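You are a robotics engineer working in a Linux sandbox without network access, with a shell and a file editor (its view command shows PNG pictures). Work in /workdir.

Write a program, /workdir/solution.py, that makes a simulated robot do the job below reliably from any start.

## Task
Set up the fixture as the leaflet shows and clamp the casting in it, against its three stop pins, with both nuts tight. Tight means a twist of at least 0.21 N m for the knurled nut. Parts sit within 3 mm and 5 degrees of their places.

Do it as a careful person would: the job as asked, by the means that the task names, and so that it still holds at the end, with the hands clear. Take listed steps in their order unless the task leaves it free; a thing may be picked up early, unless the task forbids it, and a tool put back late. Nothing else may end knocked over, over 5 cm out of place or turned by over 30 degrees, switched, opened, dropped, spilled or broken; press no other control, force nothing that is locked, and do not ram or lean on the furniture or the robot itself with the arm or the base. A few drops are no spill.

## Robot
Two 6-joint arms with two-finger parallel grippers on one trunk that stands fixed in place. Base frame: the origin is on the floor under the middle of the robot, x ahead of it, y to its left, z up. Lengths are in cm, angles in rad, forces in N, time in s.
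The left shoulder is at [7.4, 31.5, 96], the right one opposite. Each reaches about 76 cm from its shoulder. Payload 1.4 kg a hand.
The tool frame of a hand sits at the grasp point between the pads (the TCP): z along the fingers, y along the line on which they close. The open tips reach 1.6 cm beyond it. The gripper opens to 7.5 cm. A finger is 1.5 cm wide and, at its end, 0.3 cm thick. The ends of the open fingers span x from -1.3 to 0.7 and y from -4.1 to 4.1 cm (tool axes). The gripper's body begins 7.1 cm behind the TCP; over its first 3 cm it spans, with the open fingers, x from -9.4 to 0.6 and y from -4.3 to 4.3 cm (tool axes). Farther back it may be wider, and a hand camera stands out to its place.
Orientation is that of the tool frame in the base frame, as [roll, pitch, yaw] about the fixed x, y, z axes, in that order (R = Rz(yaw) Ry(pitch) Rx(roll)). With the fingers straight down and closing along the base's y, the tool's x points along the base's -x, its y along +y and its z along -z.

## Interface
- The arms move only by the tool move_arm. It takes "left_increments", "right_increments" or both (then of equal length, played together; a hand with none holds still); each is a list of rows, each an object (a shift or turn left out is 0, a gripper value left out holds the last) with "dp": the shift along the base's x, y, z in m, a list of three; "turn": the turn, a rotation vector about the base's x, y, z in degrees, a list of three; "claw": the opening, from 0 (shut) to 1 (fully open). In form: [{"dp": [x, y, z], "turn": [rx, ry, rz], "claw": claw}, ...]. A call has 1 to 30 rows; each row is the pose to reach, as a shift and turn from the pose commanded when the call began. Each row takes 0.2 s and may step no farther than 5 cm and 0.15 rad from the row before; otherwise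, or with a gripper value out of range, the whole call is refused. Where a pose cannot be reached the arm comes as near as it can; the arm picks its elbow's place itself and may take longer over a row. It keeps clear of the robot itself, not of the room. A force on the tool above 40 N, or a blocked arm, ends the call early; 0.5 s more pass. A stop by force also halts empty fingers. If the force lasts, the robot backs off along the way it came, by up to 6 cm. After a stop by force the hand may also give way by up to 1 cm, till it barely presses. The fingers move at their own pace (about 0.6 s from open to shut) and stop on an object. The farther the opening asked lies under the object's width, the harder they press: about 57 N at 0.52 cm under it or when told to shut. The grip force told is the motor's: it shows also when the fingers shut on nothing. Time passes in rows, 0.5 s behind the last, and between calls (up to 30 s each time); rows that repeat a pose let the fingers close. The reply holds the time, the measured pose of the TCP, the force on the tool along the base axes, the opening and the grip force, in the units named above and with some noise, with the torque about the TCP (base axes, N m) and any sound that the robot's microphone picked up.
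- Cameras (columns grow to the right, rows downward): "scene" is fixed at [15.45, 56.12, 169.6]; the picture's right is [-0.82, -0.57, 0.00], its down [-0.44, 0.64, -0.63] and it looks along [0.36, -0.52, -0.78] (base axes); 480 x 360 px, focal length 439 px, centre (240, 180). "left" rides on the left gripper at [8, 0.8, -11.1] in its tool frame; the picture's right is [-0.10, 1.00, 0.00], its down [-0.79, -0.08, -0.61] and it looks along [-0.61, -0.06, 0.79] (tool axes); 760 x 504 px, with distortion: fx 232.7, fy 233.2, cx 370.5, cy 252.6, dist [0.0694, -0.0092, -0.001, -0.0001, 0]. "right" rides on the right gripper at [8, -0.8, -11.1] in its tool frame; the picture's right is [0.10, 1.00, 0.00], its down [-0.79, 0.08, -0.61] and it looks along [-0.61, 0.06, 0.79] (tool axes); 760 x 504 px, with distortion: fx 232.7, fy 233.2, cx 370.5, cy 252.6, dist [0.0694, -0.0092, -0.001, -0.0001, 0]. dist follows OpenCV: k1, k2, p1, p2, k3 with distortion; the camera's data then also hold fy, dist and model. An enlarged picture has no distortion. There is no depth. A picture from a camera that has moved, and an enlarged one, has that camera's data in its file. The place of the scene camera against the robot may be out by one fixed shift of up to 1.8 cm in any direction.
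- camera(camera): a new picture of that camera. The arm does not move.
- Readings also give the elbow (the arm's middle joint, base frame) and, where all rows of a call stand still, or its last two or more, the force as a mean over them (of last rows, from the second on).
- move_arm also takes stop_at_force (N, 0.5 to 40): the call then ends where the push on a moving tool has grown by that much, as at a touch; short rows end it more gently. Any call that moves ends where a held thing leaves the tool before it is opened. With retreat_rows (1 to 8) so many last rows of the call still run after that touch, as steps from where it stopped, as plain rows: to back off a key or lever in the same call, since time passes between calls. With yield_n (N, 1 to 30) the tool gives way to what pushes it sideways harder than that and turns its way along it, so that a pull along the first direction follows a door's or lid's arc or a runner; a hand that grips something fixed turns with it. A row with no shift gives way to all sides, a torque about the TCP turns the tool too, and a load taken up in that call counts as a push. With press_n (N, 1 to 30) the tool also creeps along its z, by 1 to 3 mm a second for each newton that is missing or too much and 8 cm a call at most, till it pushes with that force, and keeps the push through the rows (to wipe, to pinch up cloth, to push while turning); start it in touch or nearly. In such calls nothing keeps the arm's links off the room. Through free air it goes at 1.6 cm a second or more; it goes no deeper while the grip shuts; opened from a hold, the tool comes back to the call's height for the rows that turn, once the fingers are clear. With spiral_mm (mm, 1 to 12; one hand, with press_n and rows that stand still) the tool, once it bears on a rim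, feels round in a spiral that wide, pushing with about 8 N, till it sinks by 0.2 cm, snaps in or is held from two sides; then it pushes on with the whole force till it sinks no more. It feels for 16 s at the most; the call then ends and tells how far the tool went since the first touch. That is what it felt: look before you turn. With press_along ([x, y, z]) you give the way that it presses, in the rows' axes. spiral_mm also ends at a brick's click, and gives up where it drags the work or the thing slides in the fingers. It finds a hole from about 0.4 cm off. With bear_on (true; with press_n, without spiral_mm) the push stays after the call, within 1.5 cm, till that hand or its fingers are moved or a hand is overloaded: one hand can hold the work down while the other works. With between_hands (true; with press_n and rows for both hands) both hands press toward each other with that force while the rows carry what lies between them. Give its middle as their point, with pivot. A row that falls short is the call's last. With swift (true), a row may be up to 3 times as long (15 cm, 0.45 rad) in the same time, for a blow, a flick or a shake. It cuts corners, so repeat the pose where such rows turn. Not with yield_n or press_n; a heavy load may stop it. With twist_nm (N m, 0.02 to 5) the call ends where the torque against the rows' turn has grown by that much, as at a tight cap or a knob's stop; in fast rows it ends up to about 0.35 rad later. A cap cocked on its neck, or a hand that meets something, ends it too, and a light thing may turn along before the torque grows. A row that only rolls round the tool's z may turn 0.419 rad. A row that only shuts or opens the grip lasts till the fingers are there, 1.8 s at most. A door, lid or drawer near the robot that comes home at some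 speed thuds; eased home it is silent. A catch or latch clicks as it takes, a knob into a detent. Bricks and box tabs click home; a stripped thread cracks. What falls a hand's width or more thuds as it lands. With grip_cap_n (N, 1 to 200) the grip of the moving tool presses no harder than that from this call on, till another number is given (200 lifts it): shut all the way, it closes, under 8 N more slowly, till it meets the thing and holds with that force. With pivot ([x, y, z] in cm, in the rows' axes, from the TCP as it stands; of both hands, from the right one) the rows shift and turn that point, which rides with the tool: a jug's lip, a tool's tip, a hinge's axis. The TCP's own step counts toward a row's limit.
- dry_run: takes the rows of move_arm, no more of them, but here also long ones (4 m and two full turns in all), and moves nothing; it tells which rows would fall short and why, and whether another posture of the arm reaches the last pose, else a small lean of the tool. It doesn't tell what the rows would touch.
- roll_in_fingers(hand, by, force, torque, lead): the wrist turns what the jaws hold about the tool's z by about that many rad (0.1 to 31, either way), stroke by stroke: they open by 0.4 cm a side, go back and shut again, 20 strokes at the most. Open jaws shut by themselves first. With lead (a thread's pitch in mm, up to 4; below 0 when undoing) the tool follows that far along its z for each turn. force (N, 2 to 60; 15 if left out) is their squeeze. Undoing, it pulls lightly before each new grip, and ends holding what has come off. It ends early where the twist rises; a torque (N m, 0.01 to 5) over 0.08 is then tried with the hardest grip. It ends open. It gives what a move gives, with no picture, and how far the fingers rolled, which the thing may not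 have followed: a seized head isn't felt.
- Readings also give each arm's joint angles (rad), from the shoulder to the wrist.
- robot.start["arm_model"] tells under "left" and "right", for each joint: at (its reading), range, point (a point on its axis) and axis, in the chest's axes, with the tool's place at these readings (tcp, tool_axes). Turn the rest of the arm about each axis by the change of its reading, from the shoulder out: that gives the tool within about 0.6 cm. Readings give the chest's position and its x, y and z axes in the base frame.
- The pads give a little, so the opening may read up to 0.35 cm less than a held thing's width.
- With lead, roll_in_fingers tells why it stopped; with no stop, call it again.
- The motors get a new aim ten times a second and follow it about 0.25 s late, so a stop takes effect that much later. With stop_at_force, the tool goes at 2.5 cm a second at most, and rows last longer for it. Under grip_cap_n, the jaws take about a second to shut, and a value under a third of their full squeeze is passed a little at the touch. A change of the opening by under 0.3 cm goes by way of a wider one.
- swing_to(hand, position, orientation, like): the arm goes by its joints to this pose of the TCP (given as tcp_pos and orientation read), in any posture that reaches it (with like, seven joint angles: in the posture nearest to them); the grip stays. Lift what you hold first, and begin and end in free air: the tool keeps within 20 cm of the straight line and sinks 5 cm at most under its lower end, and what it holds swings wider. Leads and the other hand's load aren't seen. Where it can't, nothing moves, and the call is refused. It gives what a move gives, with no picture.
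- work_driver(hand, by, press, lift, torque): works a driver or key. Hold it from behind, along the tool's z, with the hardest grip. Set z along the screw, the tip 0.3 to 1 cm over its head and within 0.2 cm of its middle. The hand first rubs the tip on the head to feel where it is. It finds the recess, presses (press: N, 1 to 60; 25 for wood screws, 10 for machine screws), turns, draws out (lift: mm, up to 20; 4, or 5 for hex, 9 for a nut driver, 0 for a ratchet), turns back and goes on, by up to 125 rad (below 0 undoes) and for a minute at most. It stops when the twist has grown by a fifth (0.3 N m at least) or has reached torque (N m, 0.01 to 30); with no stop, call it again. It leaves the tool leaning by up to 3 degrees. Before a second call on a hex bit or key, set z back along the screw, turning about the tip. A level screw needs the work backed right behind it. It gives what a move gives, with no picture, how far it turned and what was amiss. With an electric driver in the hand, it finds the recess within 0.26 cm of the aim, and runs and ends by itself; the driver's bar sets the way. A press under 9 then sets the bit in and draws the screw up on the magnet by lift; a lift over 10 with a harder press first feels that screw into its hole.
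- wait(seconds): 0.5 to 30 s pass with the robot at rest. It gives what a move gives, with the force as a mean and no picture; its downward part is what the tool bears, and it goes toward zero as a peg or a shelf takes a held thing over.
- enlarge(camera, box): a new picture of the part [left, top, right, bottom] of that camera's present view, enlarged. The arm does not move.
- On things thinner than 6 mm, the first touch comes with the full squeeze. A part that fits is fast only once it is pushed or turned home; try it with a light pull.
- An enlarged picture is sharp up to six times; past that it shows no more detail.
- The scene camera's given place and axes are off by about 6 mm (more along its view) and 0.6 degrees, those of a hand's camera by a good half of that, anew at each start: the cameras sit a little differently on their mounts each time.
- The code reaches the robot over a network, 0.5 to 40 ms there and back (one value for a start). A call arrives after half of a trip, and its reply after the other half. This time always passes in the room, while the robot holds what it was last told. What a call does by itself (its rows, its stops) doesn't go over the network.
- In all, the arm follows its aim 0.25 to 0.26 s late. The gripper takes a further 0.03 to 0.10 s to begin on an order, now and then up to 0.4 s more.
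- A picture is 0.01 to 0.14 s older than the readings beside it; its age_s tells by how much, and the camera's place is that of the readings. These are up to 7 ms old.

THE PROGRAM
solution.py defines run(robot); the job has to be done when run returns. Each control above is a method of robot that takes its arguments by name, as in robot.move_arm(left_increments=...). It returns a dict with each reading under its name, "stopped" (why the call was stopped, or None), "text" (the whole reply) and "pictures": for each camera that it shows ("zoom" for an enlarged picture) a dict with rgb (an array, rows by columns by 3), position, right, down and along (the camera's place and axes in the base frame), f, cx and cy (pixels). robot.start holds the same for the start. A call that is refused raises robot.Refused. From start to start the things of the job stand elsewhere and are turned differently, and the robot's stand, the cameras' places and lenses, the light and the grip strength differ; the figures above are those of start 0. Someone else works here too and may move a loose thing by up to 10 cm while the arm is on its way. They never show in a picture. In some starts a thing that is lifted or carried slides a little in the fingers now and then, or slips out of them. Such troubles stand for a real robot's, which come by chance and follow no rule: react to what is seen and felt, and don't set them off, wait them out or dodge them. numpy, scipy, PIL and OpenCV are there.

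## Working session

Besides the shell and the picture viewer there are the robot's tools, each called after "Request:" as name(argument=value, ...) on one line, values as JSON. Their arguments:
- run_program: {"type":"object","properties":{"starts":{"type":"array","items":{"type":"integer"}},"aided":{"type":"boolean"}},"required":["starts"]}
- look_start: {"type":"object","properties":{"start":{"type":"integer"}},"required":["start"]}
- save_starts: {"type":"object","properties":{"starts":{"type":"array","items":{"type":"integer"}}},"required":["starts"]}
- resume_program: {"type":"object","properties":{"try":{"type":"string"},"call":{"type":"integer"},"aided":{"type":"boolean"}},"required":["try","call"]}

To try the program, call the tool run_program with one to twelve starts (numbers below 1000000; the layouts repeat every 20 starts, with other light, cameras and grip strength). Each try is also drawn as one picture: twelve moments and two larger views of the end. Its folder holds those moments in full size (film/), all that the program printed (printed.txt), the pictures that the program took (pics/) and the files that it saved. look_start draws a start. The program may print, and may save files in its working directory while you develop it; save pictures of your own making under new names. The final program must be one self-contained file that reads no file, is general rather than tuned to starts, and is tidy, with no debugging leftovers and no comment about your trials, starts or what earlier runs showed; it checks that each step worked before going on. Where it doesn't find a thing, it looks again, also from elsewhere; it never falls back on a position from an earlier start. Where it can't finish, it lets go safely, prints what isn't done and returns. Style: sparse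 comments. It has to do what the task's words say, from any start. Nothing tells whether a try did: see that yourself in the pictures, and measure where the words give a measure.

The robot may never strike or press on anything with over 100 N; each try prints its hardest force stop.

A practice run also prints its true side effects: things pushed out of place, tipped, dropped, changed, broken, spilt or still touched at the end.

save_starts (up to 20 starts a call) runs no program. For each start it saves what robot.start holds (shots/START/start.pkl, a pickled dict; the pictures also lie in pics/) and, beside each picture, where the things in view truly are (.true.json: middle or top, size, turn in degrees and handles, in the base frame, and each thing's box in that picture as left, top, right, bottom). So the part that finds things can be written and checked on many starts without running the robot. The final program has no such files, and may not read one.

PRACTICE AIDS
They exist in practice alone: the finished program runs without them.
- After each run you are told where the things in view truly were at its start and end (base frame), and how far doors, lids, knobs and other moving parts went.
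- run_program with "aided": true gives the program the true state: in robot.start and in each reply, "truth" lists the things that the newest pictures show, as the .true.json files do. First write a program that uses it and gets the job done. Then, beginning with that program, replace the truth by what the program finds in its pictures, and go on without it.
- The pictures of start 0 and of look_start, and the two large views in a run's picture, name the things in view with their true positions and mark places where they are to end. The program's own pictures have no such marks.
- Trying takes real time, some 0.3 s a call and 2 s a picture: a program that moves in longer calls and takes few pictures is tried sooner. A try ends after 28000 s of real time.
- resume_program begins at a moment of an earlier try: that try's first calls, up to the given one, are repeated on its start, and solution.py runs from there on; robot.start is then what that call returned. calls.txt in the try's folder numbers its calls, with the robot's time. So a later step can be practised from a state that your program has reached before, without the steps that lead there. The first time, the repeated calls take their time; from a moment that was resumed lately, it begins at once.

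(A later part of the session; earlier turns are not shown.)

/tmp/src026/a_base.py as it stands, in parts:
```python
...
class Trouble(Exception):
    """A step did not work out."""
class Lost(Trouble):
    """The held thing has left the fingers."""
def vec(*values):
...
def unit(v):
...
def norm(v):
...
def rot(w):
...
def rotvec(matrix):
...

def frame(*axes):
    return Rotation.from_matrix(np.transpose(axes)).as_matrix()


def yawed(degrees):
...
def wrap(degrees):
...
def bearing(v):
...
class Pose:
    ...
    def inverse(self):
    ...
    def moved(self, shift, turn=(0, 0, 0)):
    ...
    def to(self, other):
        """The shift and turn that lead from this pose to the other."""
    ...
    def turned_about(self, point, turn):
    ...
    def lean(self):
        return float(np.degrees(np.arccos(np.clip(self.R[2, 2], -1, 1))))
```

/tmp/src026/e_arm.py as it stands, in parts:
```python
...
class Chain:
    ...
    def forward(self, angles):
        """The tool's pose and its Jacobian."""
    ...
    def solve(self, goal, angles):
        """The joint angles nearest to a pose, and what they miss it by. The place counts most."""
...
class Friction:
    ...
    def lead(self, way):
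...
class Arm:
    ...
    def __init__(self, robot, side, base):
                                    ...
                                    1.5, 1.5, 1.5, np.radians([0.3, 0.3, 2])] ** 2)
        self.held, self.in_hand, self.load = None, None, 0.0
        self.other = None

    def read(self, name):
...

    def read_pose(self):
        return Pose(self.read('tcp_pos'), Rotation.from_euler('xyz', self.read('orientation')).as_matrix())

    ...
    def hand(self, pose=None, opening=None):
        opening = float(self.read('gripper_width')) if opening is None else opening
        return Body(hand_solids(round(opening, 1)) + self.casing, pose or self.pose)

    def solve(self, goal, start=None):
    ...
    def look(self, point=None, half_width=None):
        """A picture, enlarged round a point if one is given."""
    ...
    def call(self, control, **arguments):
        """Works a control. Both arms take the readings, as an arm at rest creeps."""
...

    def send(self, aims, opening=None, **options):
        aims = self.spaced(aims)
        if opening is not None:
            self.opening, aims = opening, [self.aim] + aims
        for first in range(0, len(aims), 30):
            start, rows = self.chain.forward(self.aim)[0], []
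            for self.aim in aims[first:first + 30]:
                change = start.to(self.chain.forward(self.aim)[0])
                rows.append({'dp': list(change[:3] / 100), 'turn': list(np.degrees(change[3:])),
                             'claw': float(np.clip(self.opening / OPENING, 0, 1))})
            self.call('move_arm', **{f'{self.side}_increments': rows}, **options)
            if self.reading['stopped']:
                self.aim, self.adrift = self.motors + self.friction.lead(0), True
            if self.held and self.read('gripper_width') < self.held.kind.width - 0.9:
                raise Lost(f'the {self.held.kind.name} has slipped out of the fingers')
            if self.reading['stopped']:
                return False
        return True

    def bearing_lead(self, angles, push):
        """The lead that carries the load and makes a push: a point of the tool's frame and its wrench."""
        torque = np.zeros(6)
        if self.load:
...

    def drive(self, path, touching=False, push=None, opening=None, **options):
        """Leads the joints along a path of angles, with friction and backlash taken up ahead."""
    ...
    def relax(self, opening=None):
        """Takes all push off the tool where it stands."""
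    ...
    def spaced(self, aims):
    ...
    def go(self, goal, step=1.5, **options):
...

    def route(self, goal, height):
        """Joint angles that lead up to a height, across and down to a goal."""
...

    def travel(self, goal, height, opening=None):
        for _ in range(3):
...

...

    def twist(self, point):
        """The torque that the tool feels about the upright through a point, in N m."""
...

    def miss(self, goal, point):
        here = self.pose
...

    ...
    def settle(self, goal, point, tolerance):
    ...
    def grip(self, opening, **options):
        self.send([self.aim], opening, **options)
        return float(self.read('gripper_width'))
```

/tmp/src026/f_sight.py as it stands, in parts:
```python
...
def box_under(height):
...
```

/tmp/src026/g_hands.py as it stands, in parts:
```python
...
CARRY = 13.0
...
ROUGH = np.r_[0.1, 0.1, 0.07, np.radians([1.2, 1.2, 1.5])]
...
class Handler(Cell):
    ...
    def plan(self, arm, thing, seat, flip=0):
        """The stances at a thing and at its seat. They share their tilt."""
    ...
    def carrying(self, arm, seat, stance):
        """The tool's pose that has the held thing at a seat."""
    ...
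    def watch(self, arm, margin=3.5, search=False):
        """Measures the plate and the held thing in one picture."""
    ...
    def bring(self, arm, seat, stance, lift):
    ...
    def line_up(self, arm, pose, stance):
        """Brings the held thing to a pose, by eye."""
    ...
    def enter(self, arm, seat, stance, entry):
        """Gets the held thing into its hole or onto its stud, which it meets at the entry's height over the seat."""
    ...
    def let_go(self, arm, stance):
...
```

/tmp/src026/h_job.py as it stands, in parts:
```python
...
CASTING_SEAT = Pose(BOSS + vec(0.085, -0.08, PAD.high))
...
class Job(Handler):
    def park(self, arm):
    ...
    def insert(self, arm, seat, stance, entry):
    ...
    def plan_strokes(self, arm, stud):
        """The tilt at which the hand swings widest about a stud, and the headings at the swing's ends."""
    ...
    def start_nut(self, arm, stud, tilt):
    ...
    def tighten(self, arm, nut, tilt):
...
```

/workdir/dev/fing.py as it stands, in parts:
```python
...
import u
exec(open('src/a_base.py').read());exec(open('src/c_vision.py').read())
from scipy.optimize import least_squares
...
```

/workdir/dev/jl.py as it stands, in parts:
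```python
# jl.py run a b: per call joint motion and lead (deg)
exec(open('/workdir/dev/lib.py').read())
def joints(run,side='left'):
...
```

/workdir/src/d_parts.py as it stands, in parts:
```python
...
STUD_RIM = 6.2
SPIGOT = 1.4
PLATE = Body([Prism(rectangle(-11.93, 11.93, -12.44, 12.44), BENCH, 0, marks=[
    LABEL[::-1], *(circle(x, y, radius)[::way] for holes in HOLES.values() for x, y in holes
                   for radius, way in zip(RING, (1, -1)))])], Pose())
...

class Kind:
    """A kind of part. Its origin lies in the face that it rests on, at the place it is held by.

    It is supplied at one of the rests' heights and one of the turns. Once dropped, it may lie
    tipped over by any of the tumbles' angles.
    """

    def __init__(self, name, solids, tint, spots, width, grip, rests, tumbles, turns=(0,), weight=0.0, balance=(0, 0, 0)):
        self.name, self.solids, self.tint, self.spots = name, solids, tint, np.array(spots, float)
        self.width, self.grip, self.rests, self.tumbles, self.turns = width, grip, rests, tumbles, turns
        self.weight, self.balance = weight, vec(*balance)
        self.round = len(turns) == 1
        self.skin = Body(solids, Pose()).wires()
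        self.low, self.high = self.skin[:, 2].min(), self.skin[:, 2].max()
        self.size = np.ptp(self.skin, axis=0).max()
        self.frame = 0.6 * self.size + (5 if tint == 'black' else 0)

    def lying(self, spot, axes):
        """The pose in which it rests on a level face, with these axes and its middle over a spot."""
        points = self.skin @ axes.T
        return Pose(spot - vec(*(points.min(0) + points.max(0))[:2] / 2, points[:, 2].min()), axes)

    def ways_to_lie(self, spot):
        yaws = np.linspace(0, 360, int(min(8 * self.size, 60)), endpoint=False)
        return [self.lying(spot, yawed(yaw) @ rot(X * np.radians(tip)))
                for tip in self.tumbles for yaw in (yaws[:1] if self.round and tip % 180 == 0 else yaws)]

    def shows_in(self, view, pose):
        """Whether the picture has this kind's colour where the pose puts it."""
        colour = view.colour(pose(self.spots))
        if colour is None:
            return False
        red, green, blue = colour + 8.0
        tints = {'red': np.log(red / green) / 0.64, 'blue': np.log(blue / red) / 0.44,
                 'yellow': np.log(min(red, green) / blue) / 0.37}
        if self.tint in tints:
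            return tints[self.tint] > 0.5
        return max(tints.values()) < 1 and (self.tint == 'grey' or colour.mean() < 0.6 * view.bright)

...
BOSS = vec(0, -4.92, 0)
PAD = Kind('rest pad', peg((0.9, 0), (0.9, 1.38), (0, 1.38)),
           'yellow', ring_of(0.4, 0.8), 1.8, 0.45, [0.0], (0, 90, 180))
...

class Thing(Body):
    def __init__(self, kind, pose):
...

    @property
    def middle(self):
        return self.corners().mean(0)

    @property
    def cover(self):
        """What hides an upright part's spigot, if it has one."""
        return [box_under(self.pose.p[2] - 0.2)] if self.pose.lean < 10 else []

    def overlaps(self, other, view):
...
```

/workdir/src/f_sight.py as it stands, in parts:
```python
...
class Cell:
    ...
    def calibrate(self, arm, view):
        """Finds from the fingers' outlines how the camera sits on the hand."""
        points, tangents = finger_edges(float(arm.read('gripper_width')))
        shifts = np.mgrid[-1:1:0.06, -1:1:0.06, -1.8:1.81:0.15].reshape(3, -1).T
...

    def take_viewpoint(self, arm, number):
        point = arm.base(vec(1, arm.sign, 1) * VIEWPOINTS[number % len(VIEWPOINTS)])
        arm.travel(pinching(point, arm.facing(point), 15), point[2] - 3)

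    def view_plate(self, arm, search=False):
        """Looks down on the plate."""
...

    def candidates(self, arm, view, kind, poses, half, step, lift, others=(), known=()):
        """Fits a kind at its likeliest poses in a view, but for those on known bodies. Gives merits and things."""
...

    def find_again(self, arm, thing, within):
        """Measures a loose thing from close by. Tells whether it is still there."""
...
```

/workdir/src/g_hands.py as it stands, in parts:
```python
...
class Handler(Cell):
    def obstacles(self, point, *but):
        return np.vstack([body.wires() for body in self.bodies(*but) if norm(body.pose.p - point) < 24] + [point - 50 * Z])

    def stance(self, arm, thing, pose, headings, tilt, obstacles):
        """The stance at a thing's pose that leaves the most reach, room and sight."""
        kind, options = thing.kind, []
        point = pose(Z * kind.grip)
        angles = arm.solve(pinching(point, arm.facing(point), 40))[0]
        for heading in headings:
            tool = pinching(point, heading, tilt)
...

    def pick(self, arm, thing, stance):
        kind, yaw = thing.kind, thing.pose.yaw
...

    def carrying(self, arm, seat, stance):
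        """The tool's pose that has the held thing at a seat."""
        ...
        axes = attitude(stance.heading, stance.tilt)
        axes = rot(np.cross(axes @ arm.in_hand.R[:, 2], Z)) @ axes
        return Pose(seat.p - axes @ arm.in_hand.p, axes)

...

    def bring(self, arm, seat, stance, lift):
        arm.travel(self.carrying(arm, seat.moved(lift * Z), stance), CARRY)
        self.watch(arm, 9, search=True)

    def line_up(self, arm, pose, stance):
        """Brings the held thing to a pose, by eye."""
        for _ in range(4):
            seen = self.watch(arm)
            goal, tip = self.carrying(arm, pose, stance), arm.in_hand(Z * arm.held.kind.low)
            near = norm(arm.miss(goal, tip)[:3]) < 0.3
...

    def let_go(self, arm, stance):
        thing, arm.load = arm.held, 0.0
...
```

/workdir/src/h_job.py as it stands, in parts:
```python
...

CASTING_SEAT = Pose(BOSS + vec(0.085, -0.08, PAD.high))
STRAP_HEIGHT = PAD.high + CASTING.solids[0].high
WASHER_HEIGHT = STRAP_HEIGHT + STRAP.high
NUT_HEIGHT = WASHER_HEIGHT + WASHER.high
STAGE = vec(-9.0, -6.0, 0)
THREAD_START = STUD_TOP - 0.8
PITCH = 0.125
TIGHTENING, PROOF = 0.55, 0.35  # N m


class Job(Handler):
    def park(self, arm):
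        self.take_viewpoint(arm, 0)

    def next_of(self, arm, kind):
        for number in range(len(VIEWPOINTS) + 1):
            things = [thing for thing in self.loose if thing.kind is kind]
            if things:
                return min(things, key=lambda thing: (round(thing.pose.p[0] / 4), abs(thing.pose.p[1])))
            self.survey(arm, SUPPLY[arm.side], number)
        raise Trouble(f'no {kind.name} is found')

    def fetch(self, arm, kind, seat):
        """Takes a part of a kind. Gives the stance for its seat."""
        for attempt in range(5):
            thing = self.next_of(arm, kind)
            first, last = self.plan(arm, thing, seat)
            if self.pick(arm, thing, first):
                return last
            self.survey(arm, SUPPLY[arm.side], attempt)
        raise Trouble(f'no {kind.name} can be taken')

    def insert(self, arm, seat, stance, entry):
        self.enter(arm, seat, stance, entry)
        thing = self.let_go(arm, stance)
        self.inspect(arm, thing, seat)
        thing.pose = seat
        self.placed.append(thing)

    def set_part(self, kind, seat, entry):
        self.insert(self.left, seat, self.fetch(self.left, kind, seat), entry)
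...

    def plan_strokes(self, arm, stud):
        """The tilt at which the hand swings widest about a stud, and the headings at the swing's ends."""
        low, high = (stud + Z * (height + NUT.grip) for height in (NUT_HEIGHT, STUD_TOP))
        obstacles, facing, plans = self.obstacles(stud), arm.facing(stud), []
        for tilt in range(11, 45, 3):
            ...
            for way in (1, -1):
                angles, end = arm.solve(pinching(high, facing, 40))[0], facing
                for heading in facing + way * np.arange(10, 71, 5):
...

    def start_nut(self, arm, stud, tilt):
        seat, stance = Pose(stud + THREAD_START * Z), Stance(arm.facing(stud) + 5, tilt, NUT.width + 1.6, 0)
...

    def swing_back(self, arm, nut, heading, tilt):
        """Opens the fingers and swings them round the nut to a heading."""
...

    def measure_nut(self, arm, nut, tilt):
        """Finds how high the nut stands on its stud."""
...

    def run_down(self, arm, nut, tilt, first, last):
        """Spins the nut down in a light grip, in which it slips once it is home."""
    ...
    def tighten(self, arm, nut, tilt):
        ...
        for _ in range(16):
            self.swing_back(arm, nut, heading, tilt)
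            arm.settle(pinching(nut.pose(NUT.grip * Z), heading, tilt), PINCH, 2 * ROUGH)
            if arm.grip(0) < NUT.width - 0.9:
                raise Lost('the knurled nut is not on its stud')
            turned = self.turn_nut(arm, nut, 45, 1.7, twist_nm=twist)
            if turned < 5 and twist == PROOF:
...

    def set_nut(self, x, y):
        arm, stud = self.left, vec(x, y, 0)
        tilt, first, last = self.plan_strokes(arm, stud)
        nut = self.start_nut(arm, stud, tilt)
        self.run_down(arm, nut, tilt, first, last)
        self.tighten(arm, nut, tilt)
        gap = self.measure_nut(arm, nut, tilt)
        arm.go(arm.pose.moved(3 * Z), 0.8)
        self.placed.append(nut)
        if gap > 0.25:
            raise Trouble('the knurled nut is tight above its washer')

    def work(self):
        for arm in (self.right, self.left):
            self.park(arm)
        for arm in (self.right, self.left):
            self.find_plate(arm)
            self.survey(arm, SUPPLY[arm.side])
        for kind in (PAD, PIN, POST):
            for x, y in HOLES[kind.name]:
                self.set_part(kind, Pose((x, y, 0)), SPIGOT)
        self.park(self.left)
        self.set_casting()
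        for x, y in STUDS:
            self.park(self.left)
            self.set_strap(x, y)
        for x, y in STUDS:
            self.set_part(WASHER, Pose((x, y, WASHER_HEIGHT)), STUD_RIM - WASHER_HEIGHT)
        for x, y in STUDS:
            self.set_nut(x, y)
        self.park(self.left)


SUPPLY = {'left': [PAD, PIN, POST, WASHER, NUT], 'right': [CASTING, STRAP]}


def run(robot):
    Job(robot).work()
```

```bash
cd /workdir; git init -q . 2>/dev/null; cat > /tmp/e3.py <<'EOF'
import sys,os; sys.path.insert(0,'/workdir/dev')
from sub import *
os.rename('/workdir/src/h_job.py','/workdir/src/i_job.py')
# ---- base
sub('src/a_base.py','''def frame(*axes):''','''def angle_between(a, b):
    return float(np.degrees(np.arccos(np.clip(unit(a) @ unit(b), -1, 1))))


def turn_onto(a, b):
    """The least turn that takes one direction to another."""
    return unit(np.cross(a, b)) * np.radians(angle_between(a, b))


def frame(*axes):''')
sub('src/a_base.py','''        return float(np.degrees(np.arccos(np.clip(self.R[2, 2], -1, 1))))''','''        return angle_between(self.R[:, 2], Z)''')
# ---- parts
between('src/d_parts.py','class Kind:','    def shows_in(','''class Kind:
    """A kind of part. Its origin lies in the face that it rests on, under the place it is held by.

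    The fingertips take it at the grip's height; the belly is the middle of what they hold.
    It is supplied at one of the rests' heights and one of the turns. It rights itself from
    the steady lean, and once dropped it may lie tipped by any of the tumbles' angles.
    """

    def __init__(self, name, count, solids, tint, spots, width, grip, belly, rests, steady, tumbles,
                 turns=(0,), weight=0.0, balance=(0, 0, 0)):
        self.name, self.count, self.solids, self.tint, self.spots = name, count, solids, tint, spots
        self.width, self.grip, self.belly = width, grip, belly
        self.rests, self.steady, self.tumbles, self.turns = rests, steady, tumbles, turns
        self.weight, self.balance = weight, vec(*balance)
        self.round = len(turns) == 1
        self.skin = Body(solids, Pose()).wires()
        self.low, self.high = self.skin[:, 2].min(), self.skin[:, 2].max()
        self.size = np.ptp(self.skin, axis=0).max()
        self.frame = 0.6 * self.size + (5 if tint == 'black' else 0)

    def lying(self, spot, axes):
        """The pose in which it rests on a level face, with these axes and its middle over a spot."""
        points = self.skin @ axes.T
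        return Pose(spot - vec(*(points.min(0) + points.max(0))[:2] / 2, points[:, 2].min()), axes)

    def ways_to_lie(self, spot, tips):
        yaws = np.linspace(0, 360, int(min(8 * self.size, 60)), endpoint=False)
        return [self.lying(spot, yawed(yaw) @ rot(X * np.radians(tip)))
                for tip in tips for yaw in (yaws[:1] if self.round and tip % 180 == 0 else yaws)]

    def straightening(self, axes, lengthwise):
        """The turn that shutting fingers give it, for its axes in the tool's frame."""
        axis = axes[:, 2]
        line = axis if lengthwise else np.cross(axis, np.cross(Y, axis)) if self.round else axes[:, 1]
        return turn_onto(line * np.copysign(1, line[1]), Y)

''')
between('src/d_parts.py',"PAD = Kind(",'class Thing(',"""PAD = Kind('rest pad', 3, peg((0.9, 0), (0.9, 1.38), (0, 1.38)), 'yellow', ring_of(0.4, 0.8),
           width=1.8, grip=0.45, belly=0.7, rests=[0.0], steady=0, tumbles=(0, 90, 180))
PIN = Kind('stop pin', 3, peg((0.7, 0), (0.7, 3.54), (0.37, 4.0), (0, 4.0)), 'grey', ring_of(0.4, 2.0),
           width=1.4, grip=1.9, belly=1.8, rests=[0.0], steady=0, tumbles=(0, 90))
POST = Kind('heel post', 2, peg((0.9, 0), (0.9, 2.97), (0.3, 2.97), (0.3, 3.46), (0.18, 3.6), (0, 3.6)),
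            'red', ring_of(0.4, 1.5), width=1.8, grip=1.3, belly=1.5, rests=[0.0], steady=0, tumbles=(0, 90))
WASHER = Kind('washer', 2, [Lathe([(0.495, 0), (1.085, 0), (1.145, 0.06), (1.145, 0.54), (1.085, 0.6), (0.495, 0.6),
                                   (0.435, 0.54), (0.435, 0.06)])], 'grey', ring_of(0.8, 0.6),
              width=2.3, grip=0.05, belly=0.3, rests=[-0.2, BENCH + 0.8], steady=45, tumbles=(0, 35))
NUT = Kind('knurled nut', 2, [Lathe([(0.44, 0), (0.87, 0), (0.87, 0.6), (1.475, 0.6), (1.475, 1.78), (0.47, 1.78)])],
           'black', ring_of(0.9, 1.8), width=3.0, grip=0.65, belly=1.2, rests=[BENCH], steady=15, tumbles=(0, 45, 90, 180))
STRAP = Kind('strap', 2, [Prism([(3.85, -1.1), (3.85, 1.1), (-2.25, 1.1), (-3.85, 0.6), (-3.85, -0.6), (-2.25, -1.1)],
                                0, 1.2, [circle(0, 0, 0.5), circle(2.85, 0, 0.42)])], 'blue', ring_of(0.8, 1.2),
             width=2.2, grip=0.35, belly=0.6, rests=[-0.4], steady=45, tumbles=(0, 90), turns=range(-24, 25, 8))
CASTING = Kind('casting', 1, [
    Prism(rounded([(-5, -8.5, 1.4), (5, -8.5, 1.4), (5, 8.5, 1.3), (1.77, 8.5, 0.7), (0.72, 6.6, 0),
                   (-5, 6.01, 0.4)]) - BOSS[:2], 0, 1.58, [slot(2.01), slot(-2.01)]),
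    Lathe([(0.9, 1.58), (2.25, 1.58), (1.96, 4.6), (0.95, 4.6)])], 'grey', ring_of(3.0, 1.6),
    width=4.3, grip=2.4, belly=3.1, rests=[BENCH], steady=0, tumbles=(0,), turns=range(-20, 21, 5),
    weight=6.7, balance=(0.15, 3.6, 1.1))
SUPPLY = {'left': [PAD, PIN, POST, WASHER, NUT], 'right': [CASTING, STRAP]}


""")
sub('src/d_parts.py','''        return self.corners().mean(0)

''','''        return self.corners().mean(0)

    @property
    def heights(self):
        return self.pose(self.kind.skin)[:, 2]

''')
# ---- arm
sub('src/e_arm.py',"        self.held, self.in_hand, self.load = None, None, 0.0\n","        self.held, self.in_hand, self.clasp, self.load = None, None, 0.0, 0.0\n")
between('src/e_arm.py','    def send(','    def bearing_lead(','''    def send(self, aims, opening=None, **options):
        """Plays a list of joint aims. Tells whether it got through them without a stop."""
        aims = self.spaced(aims)
        if opening is not None:
            self.opening, aims = opening, [self.aim] + aims
        for first in range(0, len(aims), 30):
            start, batch = self.chain.forward(self.aim)[0], aims[first:first + 30]
            changes = [start.to(self.chain.forward(aim)[0]) for aim in batch]
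            rows = [{'dp': list(change[:3] / 100), 'turn': list(np.degrees(change[3:])),
                     'claw': float(np.clip(self.opening / OPENING, 0, 1))} for change in changes]
            self.call('move_arm', **{f'{self.side}_increments': rows}, **options)
            self.aim = batch[-1]
            if self.reading['stopped']:
                self.aim, self.adrift = self.motors + self.friction.lead(0), True
            if self.held and self.width < self.clasp - 0.6:
                self.clasp = self.width
                raise Lost(f'the {self.held.kind.name} has slipped in the fingers')
            if self.reading['stopped']:
                return False
        return True

''')
sub('src/e_arm.py','''    def read_pose(self):''','''    @property
    def width(self):
        return float(self.read('gripper_width'))

    def read_pose(self):''')
sub('src/e_arm.py',"        opening = float(self.read('gripper_width')) if opening is None else opening\n","        opening = self.width if opening is None else opening\n")
sub('src/e_arm.py',"        return float(self.read('gripper_width'))\n" if False else "        self.send([self.aim], opening, **options)\n        return float(self.read('gripper_width'))","        self.send([self.aim], opening, **options)\n        return self.width")
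between('src/e_arm.py','    def route(','    def travel(','''    def easy_posture(self, point):
        """Joint angles at a point with the wrist far from its limits, to start a solution from."""
        return self.solve(pinching(point, self.facing(point), 35))[0]

    def route(self, goal, height):
        """Joint angles that lead up to a height, across and down to a goal."""
        here, above = self.pose, goal.moved(Z * max(height - goal.p[2], 0))
        path = self.line(here.moved(Z * max(height - here.p[2], 0)), 2.5)
        over = self.solve(above, self.easy_posture(above.p))[0]
        for angles in np.linspace(path[-1], over, 2 + int(max(np.abs(over - path[-1]) * vec(16, 16, 12, 10, 10, 10))))[1:]:
            pose = self.base * self.chain.forward(angles)[0]
            dip = height - 1 - pose.p[2]
            path.append(self.solve(pose.moved(dip * Z), angles)[0] if dip > 0 else angles)
        return path + self.line(goal, 2.0, over)

''')
between('src/e_arm.py','    def twist(','    def miss(','')
# ---- sight
sub('src/f_sight.py',"finger_edges(float(arm.read('gripper_width')))","finger_edges(arm.width)")
between('src/f_sight.py','    def candidates(','    def find_again(','''    def candidates(self, arm, view, kind, poses, half, step, lift, apart=1.0, others=(), known=()):
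        """Fits a kind at its likeliest poses in a view, but not on known bodies. Gives merits and things."""
        found, tried = [], []
        for score, pose in likely_poses(view, kind.solids, poses, half, step * max(1, kind.size / 4) ** 0.5, others):
            thing = Thing(kind, pose)
            middle = thing.middle
            beyond = middle[None] + 3 * unit(middle - view.pose.p)
            if (any(norm(middle - point) < apart and axis @ pose.R[:, 2] > 0.96 for point, axis in tried)
                    or not kind.shows_in(view, pose) or any(body.hides(beyond, view.pose.p, 0)[0] for body in known)):
                continue
            tried.append((middle, pose.R[:, 2]))
            fit = self.fit_thing(arm, view, thing, max(lift, 0.3), lift, 0.01 + 0.1 * (lift - 0.1), 0.25)
            slant = abs(np.sin(2 * np.radians(fit.pose.lean)))
            found.append((fit.support + score - 0.25 * slant ** 2, Thing(kind, fit.pose)))
            if len(tried) > 7:
                break
        return found

    def survey(self, arm):
        """Notes the things on an arm's side of the plate that stand as they are supplied."""
        self.take_viewpoint(arm, 0)
        self.locate(arm, arm.look(vec(0, 0, 0), 20))
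        middle, found = vec(-2, 30 * arm.sign, 0), []
        view = arm.look(middle - Z, 21)
        step = float(np.clip(2 / view.scale(middle), 0.08, 0.2))
        for kind in SUPPLY[arm.side]:
            for rest in kind.rests:
                poses = [Pose(middle + rest * Z, yawed(turn)) for turn in kind.turns]
                found += self.candidates(arm, view, kind, poses, 17, step, 0.1, others=[box_under(rest - 0.1)])
        things = distinct(found, view, 0.95)
        things = [thing for kind in SUPPLY[arm.side] for thing in [t for t in things if t.kind is kind][:kind.count]]
        self.loose += sorted(things, key=lambda thing: (round(thing.pose.p[0] / 4), abs(thing.pose.p[1])))
        pegs = np.array([thing.pose.p for thing in things if thing.kind.name in HOLES])
        if len(pegs):
            (x0, y0, _), (x1, y1, _) = pegs.min(0) - TRAY_RIM, pegs.max(0) + TRAY_RIM
            self.blocks.append(Body([Prism(rectangle(x0, x1, y0, y1), BENCH, 0)], Pose()))

''')
sub('src/d_parts.py',"SPIGOT = 1.4\n","SPIGOT = 1.4\nTRAY_RIM = 2.25\n")
sub('src/f_sight.py','''    def view_plate(''','''    def park(self, arm):
        if norm(arm.pose(PINCH) - self.viewpoint(arm, 0)) > 3:
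            self.take_viewpoint(arm, 0)

    def view_plate(''')
sub('src/f_sight.py','''    def take_viewpoint(self, arm, number):
        point = arm.base(vec(1, arm.sign, 1) * VIEWPOINTS[number % len(VIEWPOINTS)])
        arm.travel(pinching(point, arm.facing(point), 15), point[2] - 3)
''','''    def viewpoint(self, arm, number):
        return arm.base(vec(1, arm.sign, 1) * VIEWPOINTS[number])

    def take_viewpoint(self, arm, number):
        point = self.viewpoint(arm, number)
        arm.travel(pinching(point, arm.facing(point), 15), point[2] - 3, OPENING)
''')
# ---- hands
between('src/g_hands.py','    def obstacles(','    def stance(','''    def obstacles(self, point, *but):
        """Points on what stands round a point, and on the rims of the plate and the tray if it lies below them."""
        rims = [trace(block.solids[0].outline, 0, 0.5)[0] for block in self.blocks if point[2] < -0.3]
        wires = [body.wires() for body in self.bodies(*but) if norm(body.pose.p - point) < 24]
        return np.vstack(rims + wires + [point - 50 * Z])

''')
sub('src/g_hands.py',"        angles = arm.solve(pinching(point, arm.facing(point), 40))[0]\n","        angles = arm.easy_posture(point)\n")
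between('src/g_hands.py','    def pick(','    def carrying(','''    def take(self, arm, thing, tool, opening, lengthwise=False, press=0.0):
        """Takes up a loose thing with the tool at a pose, which follows the thing as it is seen better."""
        kind, first = thing.kind, thing.pose
        width, belly = kind.high - kind.low if lengthwise else kind.width, Z * kind.belly
        top = thing.heights.max() - tool(PINCH)[2]

        def grasp(lift):
            turned = tool.turned_about(first(belly), Z * first.to(thing.pose)[5])
            return turned.moved(thing.pose(belly) - first(belly) + lift * Z)

        self.park(arm.other)
        arm.travel(grasp(top + 2.5), CARRY, opening)
        if not self.find_again(arm, thing, 1.8):
            return False
        over = grasp(top + 0.7)
        arm.drive(arm.line(over) + arm.line(grasp(0.6), 0.8, arm.solve(over)[0]))
        if not self.find_again(arm, thing, 0.4):
            return False
        arm.settle(grasp(0), PINCH, ROUGH)
        if press:
            arm.go(grasp(0), push=(PINCH, -press * Z))
        in_hand = arm.pose.inverse() * thing.pose
        if abs(arm.grip(0) - width + 0.15) > 0.5:
            arm.grip(opening)
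            return False
        in_hand = in_hand.turned_about(in_hand(belly), kind.straightening(in_hand.R, lengthwise))
        centre = in_hand(Z * (kind.low + kind.high) / 2 if lengthwise else belly)
        self.loose.remove(thing)
        arm.held, arm.in_hand, arm.clasp, arm.load = thing, in_hand.moved(-Y * centre[1]), arm.width, kind.weight
        arm.go(arm.pose.moved(2.5 * Z), 0.7, touching=True)
        return True

    def pick(self, arm, thing, stance):
        return self.take(arm, thing, pinching(thing.pose(Z * thing.kind.grip), stance.heading, stance.tilt), stance.opening)

''')
sub('src/g_hands.py','''        axes = rot(np.cross(axes @ arm.in_hand.R[:, 2], Z)) @ axes
''','''        axes = rot(turn_onto(axes @ arm.in_hand.R[:, 2], Z)) @ axes
''')
between('src/g_hands.py','    def bring(','    def line_up(','''    def bring(self, arm, seat, stance, lift):
        """Carries the held thing to a height over a seat, and checks how it sits in the fingers."""
        for higher in (0, 2, 4):
            arm.travel(self.carrying(arm, seat.moved((lift + higher) * Z), stance), CARRY)
            if self.watch(arm, 9, search=True):
                return
        raise Trouble(f'the {arm.held.kind.name} is not seen in the fingers')

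''')
between('src/g_hands.py','    def let_go(',None,'''    def let_go(self, arm, opening):
        thing, arm.load = arm.held, 0.0
        arm.relax()
        thing.pose, arm.held = arm.pose * arm.in_hand, None
        arm.grip(opening)
        arm.go(arm.pose.moved(max(thing.heights.max() - arm.pose(PINCH)[2] + 1, 2.5) * Z), 0.8)
        return thing

    def inspect(self, arm, thing, lifts):
        """Measures a placed thing, which may stand higher than thought. Gives its pose if it is seen."""
        seat = thing.pose
        view = arm.look(thing.middle, thing.kind.frame + 5)
        self.locate(arm, view)
        fits = [self.fit_thing(arm, view, Thing(thing.kind, seat.moved(lift * Z)), 0.1, 0.25, 0.02, 0.25, thing)
                for lift in lifts]
        best = max(fits, key=lambda fit: fit.support - 0.1 * abs(fit.pose.p[2] - seat.p[2]))
        return best.pose if best.support > 0.5 else None

    def release(self, arm, seat, stance, tolerance):
        """Lets go of the held thing and makes sure, from other sides if need be, that it is in its seat."""
        thing, seen = self.let_go(arm, stance.opening), None
        thing.pose = seat
        self.placed.append(thing)
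        for turn in (0, -20, 20):
            if turn:
                point = vec(*seat.p[:2], 9)
                arm.travel(pinching(point, arm.facing(point) + turn, stance.tilt), 9)
            seen = self.inspect(arm, thing, (0, 0.5, 1.0)) or seen
            if seen and (np.abs(seat.to(seen)) < tolerance).all():
                return
        self.placed.remove(thing)
        if seen:
            self.loose.insert(0, Thing(thing.kind, seen))
        raise Trouble(f'the {thing.kind.name} does not sit in its place')
''')
open('/workdir/src/h_strays.py','w').write('''# ---------------------------------------------------------------- parts that have gone astray

AREAS = [(-6, 26), (12, 26), (0, 0), (2, 48)]
STAGE = vec(-9.0, -6.0, 0)  # a free spot of the plate that both hands reach
TILTS = range(49, -42, -15)
ELBOW_ROOM = 54.0


class Finder(Handler):
    """Finds parts that were dropped or moved, and stands them up within reach."""

    def sightings(self, arm, view, kind, spot, half, step, tips, apart):
        """What looks like a part of a kind round a spot, on any of the faces that it may lie on."""
        levels = [BENCH, 0] + [thing.pose.p[2] + 1.6 for thing in self.placed if thing.kind is CASTING]
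        known = [body for body in self.bodies() if kind is STRAP and body.solids is STRAP.solids
                 or body.solids is not STRAP.solids and body.solids is not CASTING.solids]
        found = []
        for level in levels:
            found += self.candidates(arm, view, kind, kind.ways_to_lie(vec(*spot[:2], level), tips),
                                     half, step, 0.6, apart, known=known)
        return found

    def examine(self, arm, kind, spot):
        """Looks at a spot from close by and notes the part that lies there, if there is one."""
        self.park(arm.other)
        tips = kind.tumbles + ((72, 108) if kind.name in HOLES else ())
        point = vec(*spot[:2], max(spot[2] + 8, 9))
        for turn, least in ((0, 1.15), (25, 1.0)):
            tools = [pinching(point, arm.facing(point) + turn, tilt) for tilt in (10, 20, 30, 40)]
            arm.travel(next((tool for tool in tools if arm.solve(tool, arm.easy_posture(point))[1] < 0.1), tools[-1]),
                       CARRY, OPENING)
            self.locate(arm, arm.look(vec(0, 0, 0), 20))
            view = arm.look(spot, kind.frame + 6)
            found = self.sightings(arm, view, kind, spot, 3.4, 0.14, tips, 0.3)
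            merit, thing = max(found, key=lambda entry: entry[0], default=(0, None))
            if merit > least:
                self.loose.insert(0, thing)
                return True
            if merit < 0.85:
                break
        return False

    def hunt(self, home, kind):
        """Searches the bench for a missing part, from one viewpoint after another."""
        tried = []
        for arm, number in [(home, 0), (home, 1), (home.other, 0), (home, 2), (home, 3), (home.other, 1)]:
            self.park(arm.other)
            self.take_viewpoint(arm, number)
            self.locate(arm, arm.look(vec(0, 0, 0), 20))
            found = []
            for x, y in AREAS:
                spot = vec(x, y * arm.sign, -1)
                found += self.sightings(arm, arm.look(spot, 19), kind, spot, 14, 0.19, kind.tumbles, 1.0)
            for merit, thing in sorted(found, key=lambda entry: -entry[0])[:12]:
                if merit < 0.8 or len(tried) > 3 * number + 3 + 3 * (arm is not home):
                    break
                if all(norm(thing.middle - spot) > 3 for spot in tried):
                    tried.append(thing.middle)
                    if self.examine(arm, kind, thing.middle):
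                        return

    def ease(self, arm, tool, posture, openings, obstacles):
        """How well the hand can take a pose: the room that it has, less what it misses the pose by."""
        miss = arm.solve(tool, posture)[1]
        if miss > 0.3:
            return -5 * miss
        room = 0.6
        for hand in (arm.hand(tool, opening) for opening in openings):
            corners = tool(np.vstack([solid.points for solid in hand.solids]))
            ground = min(block.distance(corners).min() for block in self.blocks + [box_under(BENCH)])
            room = min(room, hand.distance(obstacles).min(), ground + 0.4, ELBOW_ROOM - np.abs(corners[:, 1]).max())
        return room - 5 * miss

    def holding(self, thing, heading, tilt, lengthwise=False):
        """The tool's pose that has the fingertips well down beside a thing."""
        kind = thing.kind
        centre = thing.pose(Z * ((kind.low + kind.high) / 2 if lengthwise else kind.belly))
        tool = pinching(centre, heading, tilt)
        lowest = tool([(x, 0, FINGER[0][0]) for x in FINGER[0][1:3]])[:, 2].min()
        return tool.moved((max(thing.heights.min() + 0.2, centre[2] - 0.7) - lowest) * Z)

    def grasps(self, arm, thing):
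        """The ways to take a thing as it lies: their ease, the tool's pose, the opening, the kind of grip and the hold."""
        kind, middle = thing.kind, thing.middle
        posture, obstacles, options = arm.easy_posture(middle), self.obstacles(vec(*middle[:2], BENCH), thing), []
        lie = bearing(thing.pose.R[:, 2 if kind.round else 0])
        for heading, tilt, lengthwise in itertools.product(lie + np.arange(0, 360, 15), TILTS, (False, True)):
            tool = self.holding(thing, heading, tilt, lengthwise)
            hold = tool.inverse() * thing.pose
            turn = kind.straightening(hold.R, lengthwise)
            if norm(turn) < 0.55 and abs(wrap(heading - arm.facing(middle))) < 135:
                width = kind.high - kind.low if lengthwise else kind.width
                for opening in (width + 2, width + 1):
                    ease = self.ease(arm, tool, posture, (width, min(opening, OPENING)), obstacles)
                    if ease > 0.3 or ease < -1.5:
                        break
                options.append((ease - norm(turn) - 0.1 * lengthwise - 0.1 * (width + 2 - opening), tool,
                                min(opening, OPENING), lengthwise, hold.turned_about(hold(Z * kind.belly), turn)))
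        return sorted(options, key=lambda option: -option[0])

    def beds(self, arm, kind, spot):
        """For each direction in which a part may lie on a spot, how easily it is stood up from there."""
        posture, obstacles, beds = arm.easy_posture(spot), self.obstacles(spot, arm.held), {}
        for heading in range(0, 360, 15):
            thing = Thing(kind, kind.lying(spot, yawed(heading) @ rot(Y * np.pi / 2)))
            beds[heading] = self.ease(arm, self.holding(thing, heading, TILTS[-1]), posture, [kind.width + 2], obstacles)
        return beds

    def free_spots(self, arm, kind):
        """Where an arm may put a part down, the roomiest spot first."""
        if kind not in SUPPLY[arm.side]:
            return [STAGE]
        spots = [vec(-8, y * arm.sign, BENCH) for y in (26, 22, 30, 34, 38)]
        bodies = self.bodies() + self.blocks
        return sorted(spots, key=lambda spot: -min(min(body.distance(spot) for body in bodies), kind.size / 2 + 4))

    def laying(self, kind, hold, spot, axes):
        """The tool's pose that rests a held part on a spot, with about these axes."""
        axis = axes @ hold.R[:, 2]
        for goal in (Z, axis * vec(1, 1, 0)):
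            if angle_between(axis, goal) < 12:
                axes = rot(turn_onto(axis, goal)) @ axes
        return kind.lying(spot, axes @ hold.R) * hold.inverse()

    def promise(self, kind, axes, beds):
        """How much is gained when a part is put down with these axes."""
        lean = angle_between(axes[:, 2], Z)
        if lean < kind.steady + 9:
            return 3 - lean / 90 - (0 if kind.round else abs(bearing(axes[:, 0])) / 90)
        if abs(lean - 90) < 9 and beds:
            nearest = round(bearing(axes[:, 2]) / 15) * 15
            return 1 + np.clip(min(beds[(nearest + side) % 360] for side in (-15, 0, 15)) + beds[nearest % 360], 0, 1.2)
        return 0.0

    def best_move(self, arm, thing):
        """The grasp of a thing and the way to put it down that gain most."""
        kind = thing.kind
        grasps = [grasp for grasp in self.grasps(arm, thing) if grasp[0] > -0.6]
        self.loose.remove(thing)
        best = None
        for spot in self.free_spots(arm, kind)[:3] if grasps else ():
            posture, obstacles = arm.easy_posture(spot), self.obstacles(spot)
            beds = self.beds(arm, kind, spot) if kind.round else None
            attitudes = [attitude(heading, tilt) @ rot(X * np.radians(lean)) for heading in range(0, 360, 15)
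                         for tilt in TILTS for lean in ((0, -40, 40) if kind is STRAP else (0,))
                         if abs(wrap(heading - arm.facing(spot))) < 125]
            moves = [(self.promise(kind, axes @ grasp[4].R, beds) + 2.5 * min(grasp[0], 0.45) + 0.2 * grasp[0]
                      - 0.1 * norm(rotvec(axes @ attitude(bearing(-spot) / 2, 25).T)), grasp, axes)
                     for grasp in grasps[:60] for axes in attitudes]
            for merit, grasp, axes in sorted(moves, key=lambda move: -move[0])[:400]:
                if best and merit <= best[0]:
                    break
                if self.ease(arm, self.laying(kind, grasp[4], spot, axes), posture, [grasp[2]], obstacles) > 0.3:
                    best = merit, grasp, spot, axes
        self.loose.insert(0, thing)
        return best

    def put_down(self, arm, spot, axes):
        """Rests the held thing on a spot and lets go of it."""
        kind, opening = arm.held.kind, min(arm.width + 1.6, OPENING)
        arm.travel(self.laying(kind, arm.in_hand, spot + 3 * Z, axes), CARRY)
        self.locate(arm, arm.look(vec(0, 0, 0), 20))
        self.fit_held(arm, arm.look((arm.pose * arm.in_hand)(Z * kind.belly), kind.frame + 3.5), search=True)
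        arm.go(self.laying(kind, arm.in_hand, spot + 0.6 * Z, axes), 0.6)
        arm.settle(self.laying(kind, arm.in_hand, spot + 0.4 * Z, axes), PINCH, 2 * ROUGH)
        arm.go(self.laying(kind, arm.in_hand, spot, axes), 0.3, push=(PINCH, -0.8 * Z))
        return self.let_go(arm, opening)

    def rearrange(self, home, thing):
        """Moves a thing toward standing upright, and within reach of the arm that needs it."""
        for arm in (home, home.other):
            move = self.best_move(arm, thing)
            if move:
                _, (_, tool, opening, lengthwise, _), spot, axes = move
                if self.take(arm, thing, tool, opening, lengthwise, press=1.0):
                    self.examine(home, thing.kind, self.put_down(arm, spot, axes).middle)
                else:
                    self.review(arm, thing)
                return
        self.loose.append(self.loose.pop(0))
        raise Trouble(f'the {thing.kind.name} lies where no hand can take it')

    def review(self, arm, thing):
        """Looks afresh at a thing that could not be taken."""
        self.loose.remove(thing)
        self.examine(arm, thing.kind, thing.middle)

    def next_of(self, arm, kind):
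        if sum(thing.kind is kind for thing in self.loose + self.placed) < kind.count:
            self.hunt(arm, kind)
        thing = next((thing for thing in self.loose if thing.kind is kind), None)
        if thing is None:
            raise Trouble(f'no {kind.name} is found')
        return thing

    def fetch(self, arm, kind, seat):
        """Takes up a part of a kind, from wherever it lies. Gives the stance for its seat."""
        for _ in range(10):
            thing = self.next_of(arm, kind)
            handy = thing.pose.lean < 12 and (kind.round or abs(thing.pose.yaw) < 45)
            first, last = self.plan(arm, thing, seat) if handy else (None, None)
            if not handy or first.merit < -0.3:
                self.rearrange(arm, thing)
            elif self.pick(arm, thing, first):
                return last
            else:
                self.review(arm, thing)
        raise Trouble(f'no {kind.name} can be taken')

    def free_hands(self):
        """Puts down what the fingers still hold, and takes both hands out of the way."""
        for arm in (self.left, self.right):
            if arm.held and arm.width > 0.3:
                spot = self.free_spots(arm, arm.held.kind)[0]
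                tilt = np.clip(angle_between(arm.pose.R[:, 2], -Z), 10, 45)
                self.put_down(arm, spot, attitude(arm.facing(spot), tilt))
            arm.held, arm.load = None, 0.0
            if arm.opening == 0:
                arm.grip(min(arm.width + 1.6, OPENING), grip_cap_n=200)
            if arm.pose.p[2] < CARRY:
                arm.go(arm.pose.moved((CARRY - arm.pose.p[2]) * Z), touching=True)
        for arm in (self.left, self.right):
            self.park(arm)
''')
between('src/i_job.py','CASTING_SEAT =','    def plan_strokes(','''CASTING_SEAT = Pose(BOSS + vec(0.085, -0.08, PAD.high))
STRAP_HEIGHT = PAD.high + CASTING.solids[0].high
WASHER_HEIGHT = STRAP_HEIGHT + STRAP.high
NUT_HEIGHT = WASHER_HEIGHT + WASHER.high
THREAD_START = STUD_TOP - 0.8
PITCH = 0.125
TIGHTENING, PROOF = 0.55, 0.35  # N m
SEATED = np.r_[0.3, 0.3, 0.26, np.radians([3.5, 3.5, 3.5])]
BUTTED = np.r_[0.17, 0.17, 0.26, np.radians([2, 2, 1.5])]


class Job(Finder):
    def prepare(self):
        for arm in (self.right, self.left):
            self.take_viewpoint(arm, 0)
        self.loose, self.blocks = [], [PLATE]
        for arm in (self.right, self.left):
            self.find_plate(arm)
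            self.survey(arm)

    def set_part(self, kind, seat, entry):
        stance = self.fetch(self.left, kind, seat)
        self.enter(self.left, seat, stance, entry)
        self.release(self.left, seat, stance, SEATED)

    def set_casting(self):
        """Lowers the casting clear of the pins, then slides it against them."""
        arm, clear = self.right, CASTING_SEAT.moved(vec(-0.65, 0.7, 0))
        stance = self.fetch(arm, CASTING, clear)
        self.bring(arm, clear, stance, 7.0)
        grip = arm.in_hand(Z * CASTING.grip)
        for lift in (3.3, 0.6):
            arm.go(self.carrying(arm, clear.moved(lift * Z), stance), 0.7)
            self.watch(arm, 9, search=True)
            arm.settle(self.carrying(arm, clear.moved(lift * Z), stance), grip, 2 * ROUGH)
        arm.go(self.carrying(arm, clear, stance), 0.4, touching=True)
        arm.load = 0.0
        for number, push in enumerate((4, 8, 10, 12)):
            force = vec(push, -push, -1, 0, 0, -5 - 2.5 * push)
            arm.go(self.carrying(arm, CASTING_SEAT, stance), 0.3, push=(grip, force))
            self.watch(arm, 9)
            if number and (np.abs(CASTING_SEAT.to(arm.held.pose)) < 0.7 * BUTTED).all():
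                break
        self.release(arm, CASTING_SEAT, stance, BUTTED)

    def set_strap(self, x, y):
        """The right hand lays the strap on the plate, where the left one can take it the right way round."""
        flip = 0 if x > 0 else 180
        seat, stage = Pose((x, y, STRAP_HEIGHT), yawed(flip)), Pose(STAGE, yawed(110 if flip else -50))
        for _ in range(5):
            strap = self.next_of(self.right, STRAP)
            first, last = self.plan(self.left, strap, seat, flip)
            if strap.pose.lean > 12 or strap.pose.p[1] < -15 or first.merit < -0.1:
                stance = self.fetch(self.right, STRAP, stage)
                self.loose.insert(0, self.put_down(self.right, stage, self.carrying(self.right, stage, stance).R))
            elif self.pick(self.left, strap, first):
                self.enter(self.left, seat, last, STUD_RIM - STRAP_HEIGHT)
                self.release(self.left, seat, last, SEATED)
                return
            else:
                self.review(self.left, strap)
        raise Trouble('no strap can be handed over')

'''.replace("self.put_down(self.right, stage, self.","self.put_down(self.right, STAGE, self."))
sub('src/i_job.py',"arm.solve(pinching(high, facing, 40))[0], facing","arm.easy_posture(high), facing")
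sub('src/i_job.py','''    def plan_strokes(self, arm, stud):''','''    def plan_strokes(self, arm, nut, stud):''')
sub('src/i_job.py',"self.obstacles(stud), arm.facing(stud), []","self.obstacles(stud, nut), arm.facing(stud), []")
between('src/i_job.py','    def start_nut(','    def swing_back(','''    def start_nut(self, arm, stud):
        """Stands a nut on the first thread of a stud."""
        seat = Pose(stud + THREAD_START * Z)
        self.enter(arm, seat, self.fetch(arm, NUT, seat), STUD_RIM - THREAD_START)
        nut, arm.held = arm.held, None
        nut.pose = seat
        self.placed.append(nut)
        return nut

''')
between('src/i_job.py','    def measure_nut(','    def run_down(','''    def grip_nut(self, arm, nut, heading, tilt):
        self.swing_back(arm, nut, heading, tilt)
        arm.settle(pinching(nut.pose(NUT.grip * Z), heading, tilt), PINCH, 2 * ROUGH)
        if arm.grip(0) < NUT.width - 0.9:
            self.placed.remove(nut)
            raise Lost('the knurled nut is not on its stud')

    def measure_nut(self, arm, nut, tilt):
        """Finds how high the nut stands over its washer. If it is not seen, it has to be felt."""
        facing = arm.facing(nut.pose.p)
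        for turn in (-20, 5, 25):
            self.swing_back(arm, nut, facing + turn, tilt)
            seen = self.inspect(arm, nut, (0, -0.3, 0.3))
            if seen:
                nut.pose = Pose((*nut.pose.p[:2], seen.p[2]))
                break
        else:
            self.grip_nut(arm, nut, facing, tilt)
        return nut.pose.p[2] - NUT_HEIGHT

''')
sub('src/i_job.py','''            self.swing_back(arm, nut, heading, tilt)
            arm.settle(pinching(nut.pose(NUT.grip * Z), heading, tilt), PINCH, 2 * ROUGH)
            if arm.grip(0) < NUT.width - 0.9:
                raise Lost('the knurled nut is not on its stud')
            turned''','''            self.grip_nut(arm, nut, heading, tilt)
            turned''')
between('src/i_job.py','    def set_nut(',None,'''    def set_nut(self, x, y):
        arm, stud = self.left, vec(x, y, 0)
        nut = next((thing for thing in self.placed if thing.kind is NUT and thing.pose.p[0] == x), None)
        if nut:
            arm.travel(pinching(nut.pose(4 * Z), arm.facing(stud), 40), CARRY, NUT.width + 1.6)
        else:
            nut = self.start_nut(arm, stud)
        tilt, first, last = self.plan_strokes(arm, nut, stud)
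        self.run_down(arm, nut, tilt, first, last)
        self.tighten(arm, nut, tilt)
        if self.measure_nut(arm, nut, tilt) > 0.25:
            raise Trouble('the knurled nut is tight above its washer')
        arm.grip(NUT.width + 1.6)
        arm.go(arm.pose.moved(3 * Z), 0.8)

    def steps(self):
        """The leaflet's steps in their order: what each does, and its arguments."""
        steps = [('finding the plate and the parts', self.prepare)]
        for kind in (PAD, PIN, POST):
            steps += [(f'{kind.name} {number}', self.set_part, kind, Pose((x, y, 0)), SPIGOT)
                      for number, (x, y) in enumerate(HOLES[kind.name], 1)]
        steps.append(('casting', self.set_casting))
        studs = list(zip(('far', 'near'), STUDS))
        steps += [(f'{side} strap', self.set_strap, *stud) for side, stud in studs]
        steps += [(f'{side} washer', self.set_part, WASHER, Pose((*stud, WASHER_HEIGHT)), STUD_RIM - WASHER_HEIGHT)
                  for side, stud in studs]
        return steps + [(f'{side} knurled nut', self.set_nut, *stud) for side, stud in studs]

    def withdraw(self):
        for _ in range(3):
            try:
                self.free_hands()
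                return
            except (Trouble, self.robot.Refused) as trouble:
                print(f'While freeing the hands: {trouble}.')

    def persist(self, name, step, *arguments):
        """Tries a step till it has worked. A slip counts for less than other trouble."""
        patience = 6
        while patience > 0:
            try:
                step(*arguments)
                return True
            except (Trouble, self.robot.Refused) as trouble:
                print(f'{name}: {trouble}.')
                patience -= 1 if isinstance(trouble, Lost) else 2
                self.withdraw()
        return False


def run(robot):
    job = Job(robot)
    steps = job.steps()
    while steps and job.persist(*steps[0]):
        steps.pop(0)
    job.withdraw()
    if steps:
        print('Not done: ' + ', '.join(step[0] for step in steps) + '.')
    else:
        print('The casting is clamped against its stop pins, and both nuts are tight.')
''')
EOF
rm -rf .git; python3 /tmp/e3.py; dev/mk.sh; python3 -c "
import runpy; runpy.run_path('/workdir/solution.py'); print('ok')"; wc -l solution.py
```

```text
ok
1877 solution.py
```

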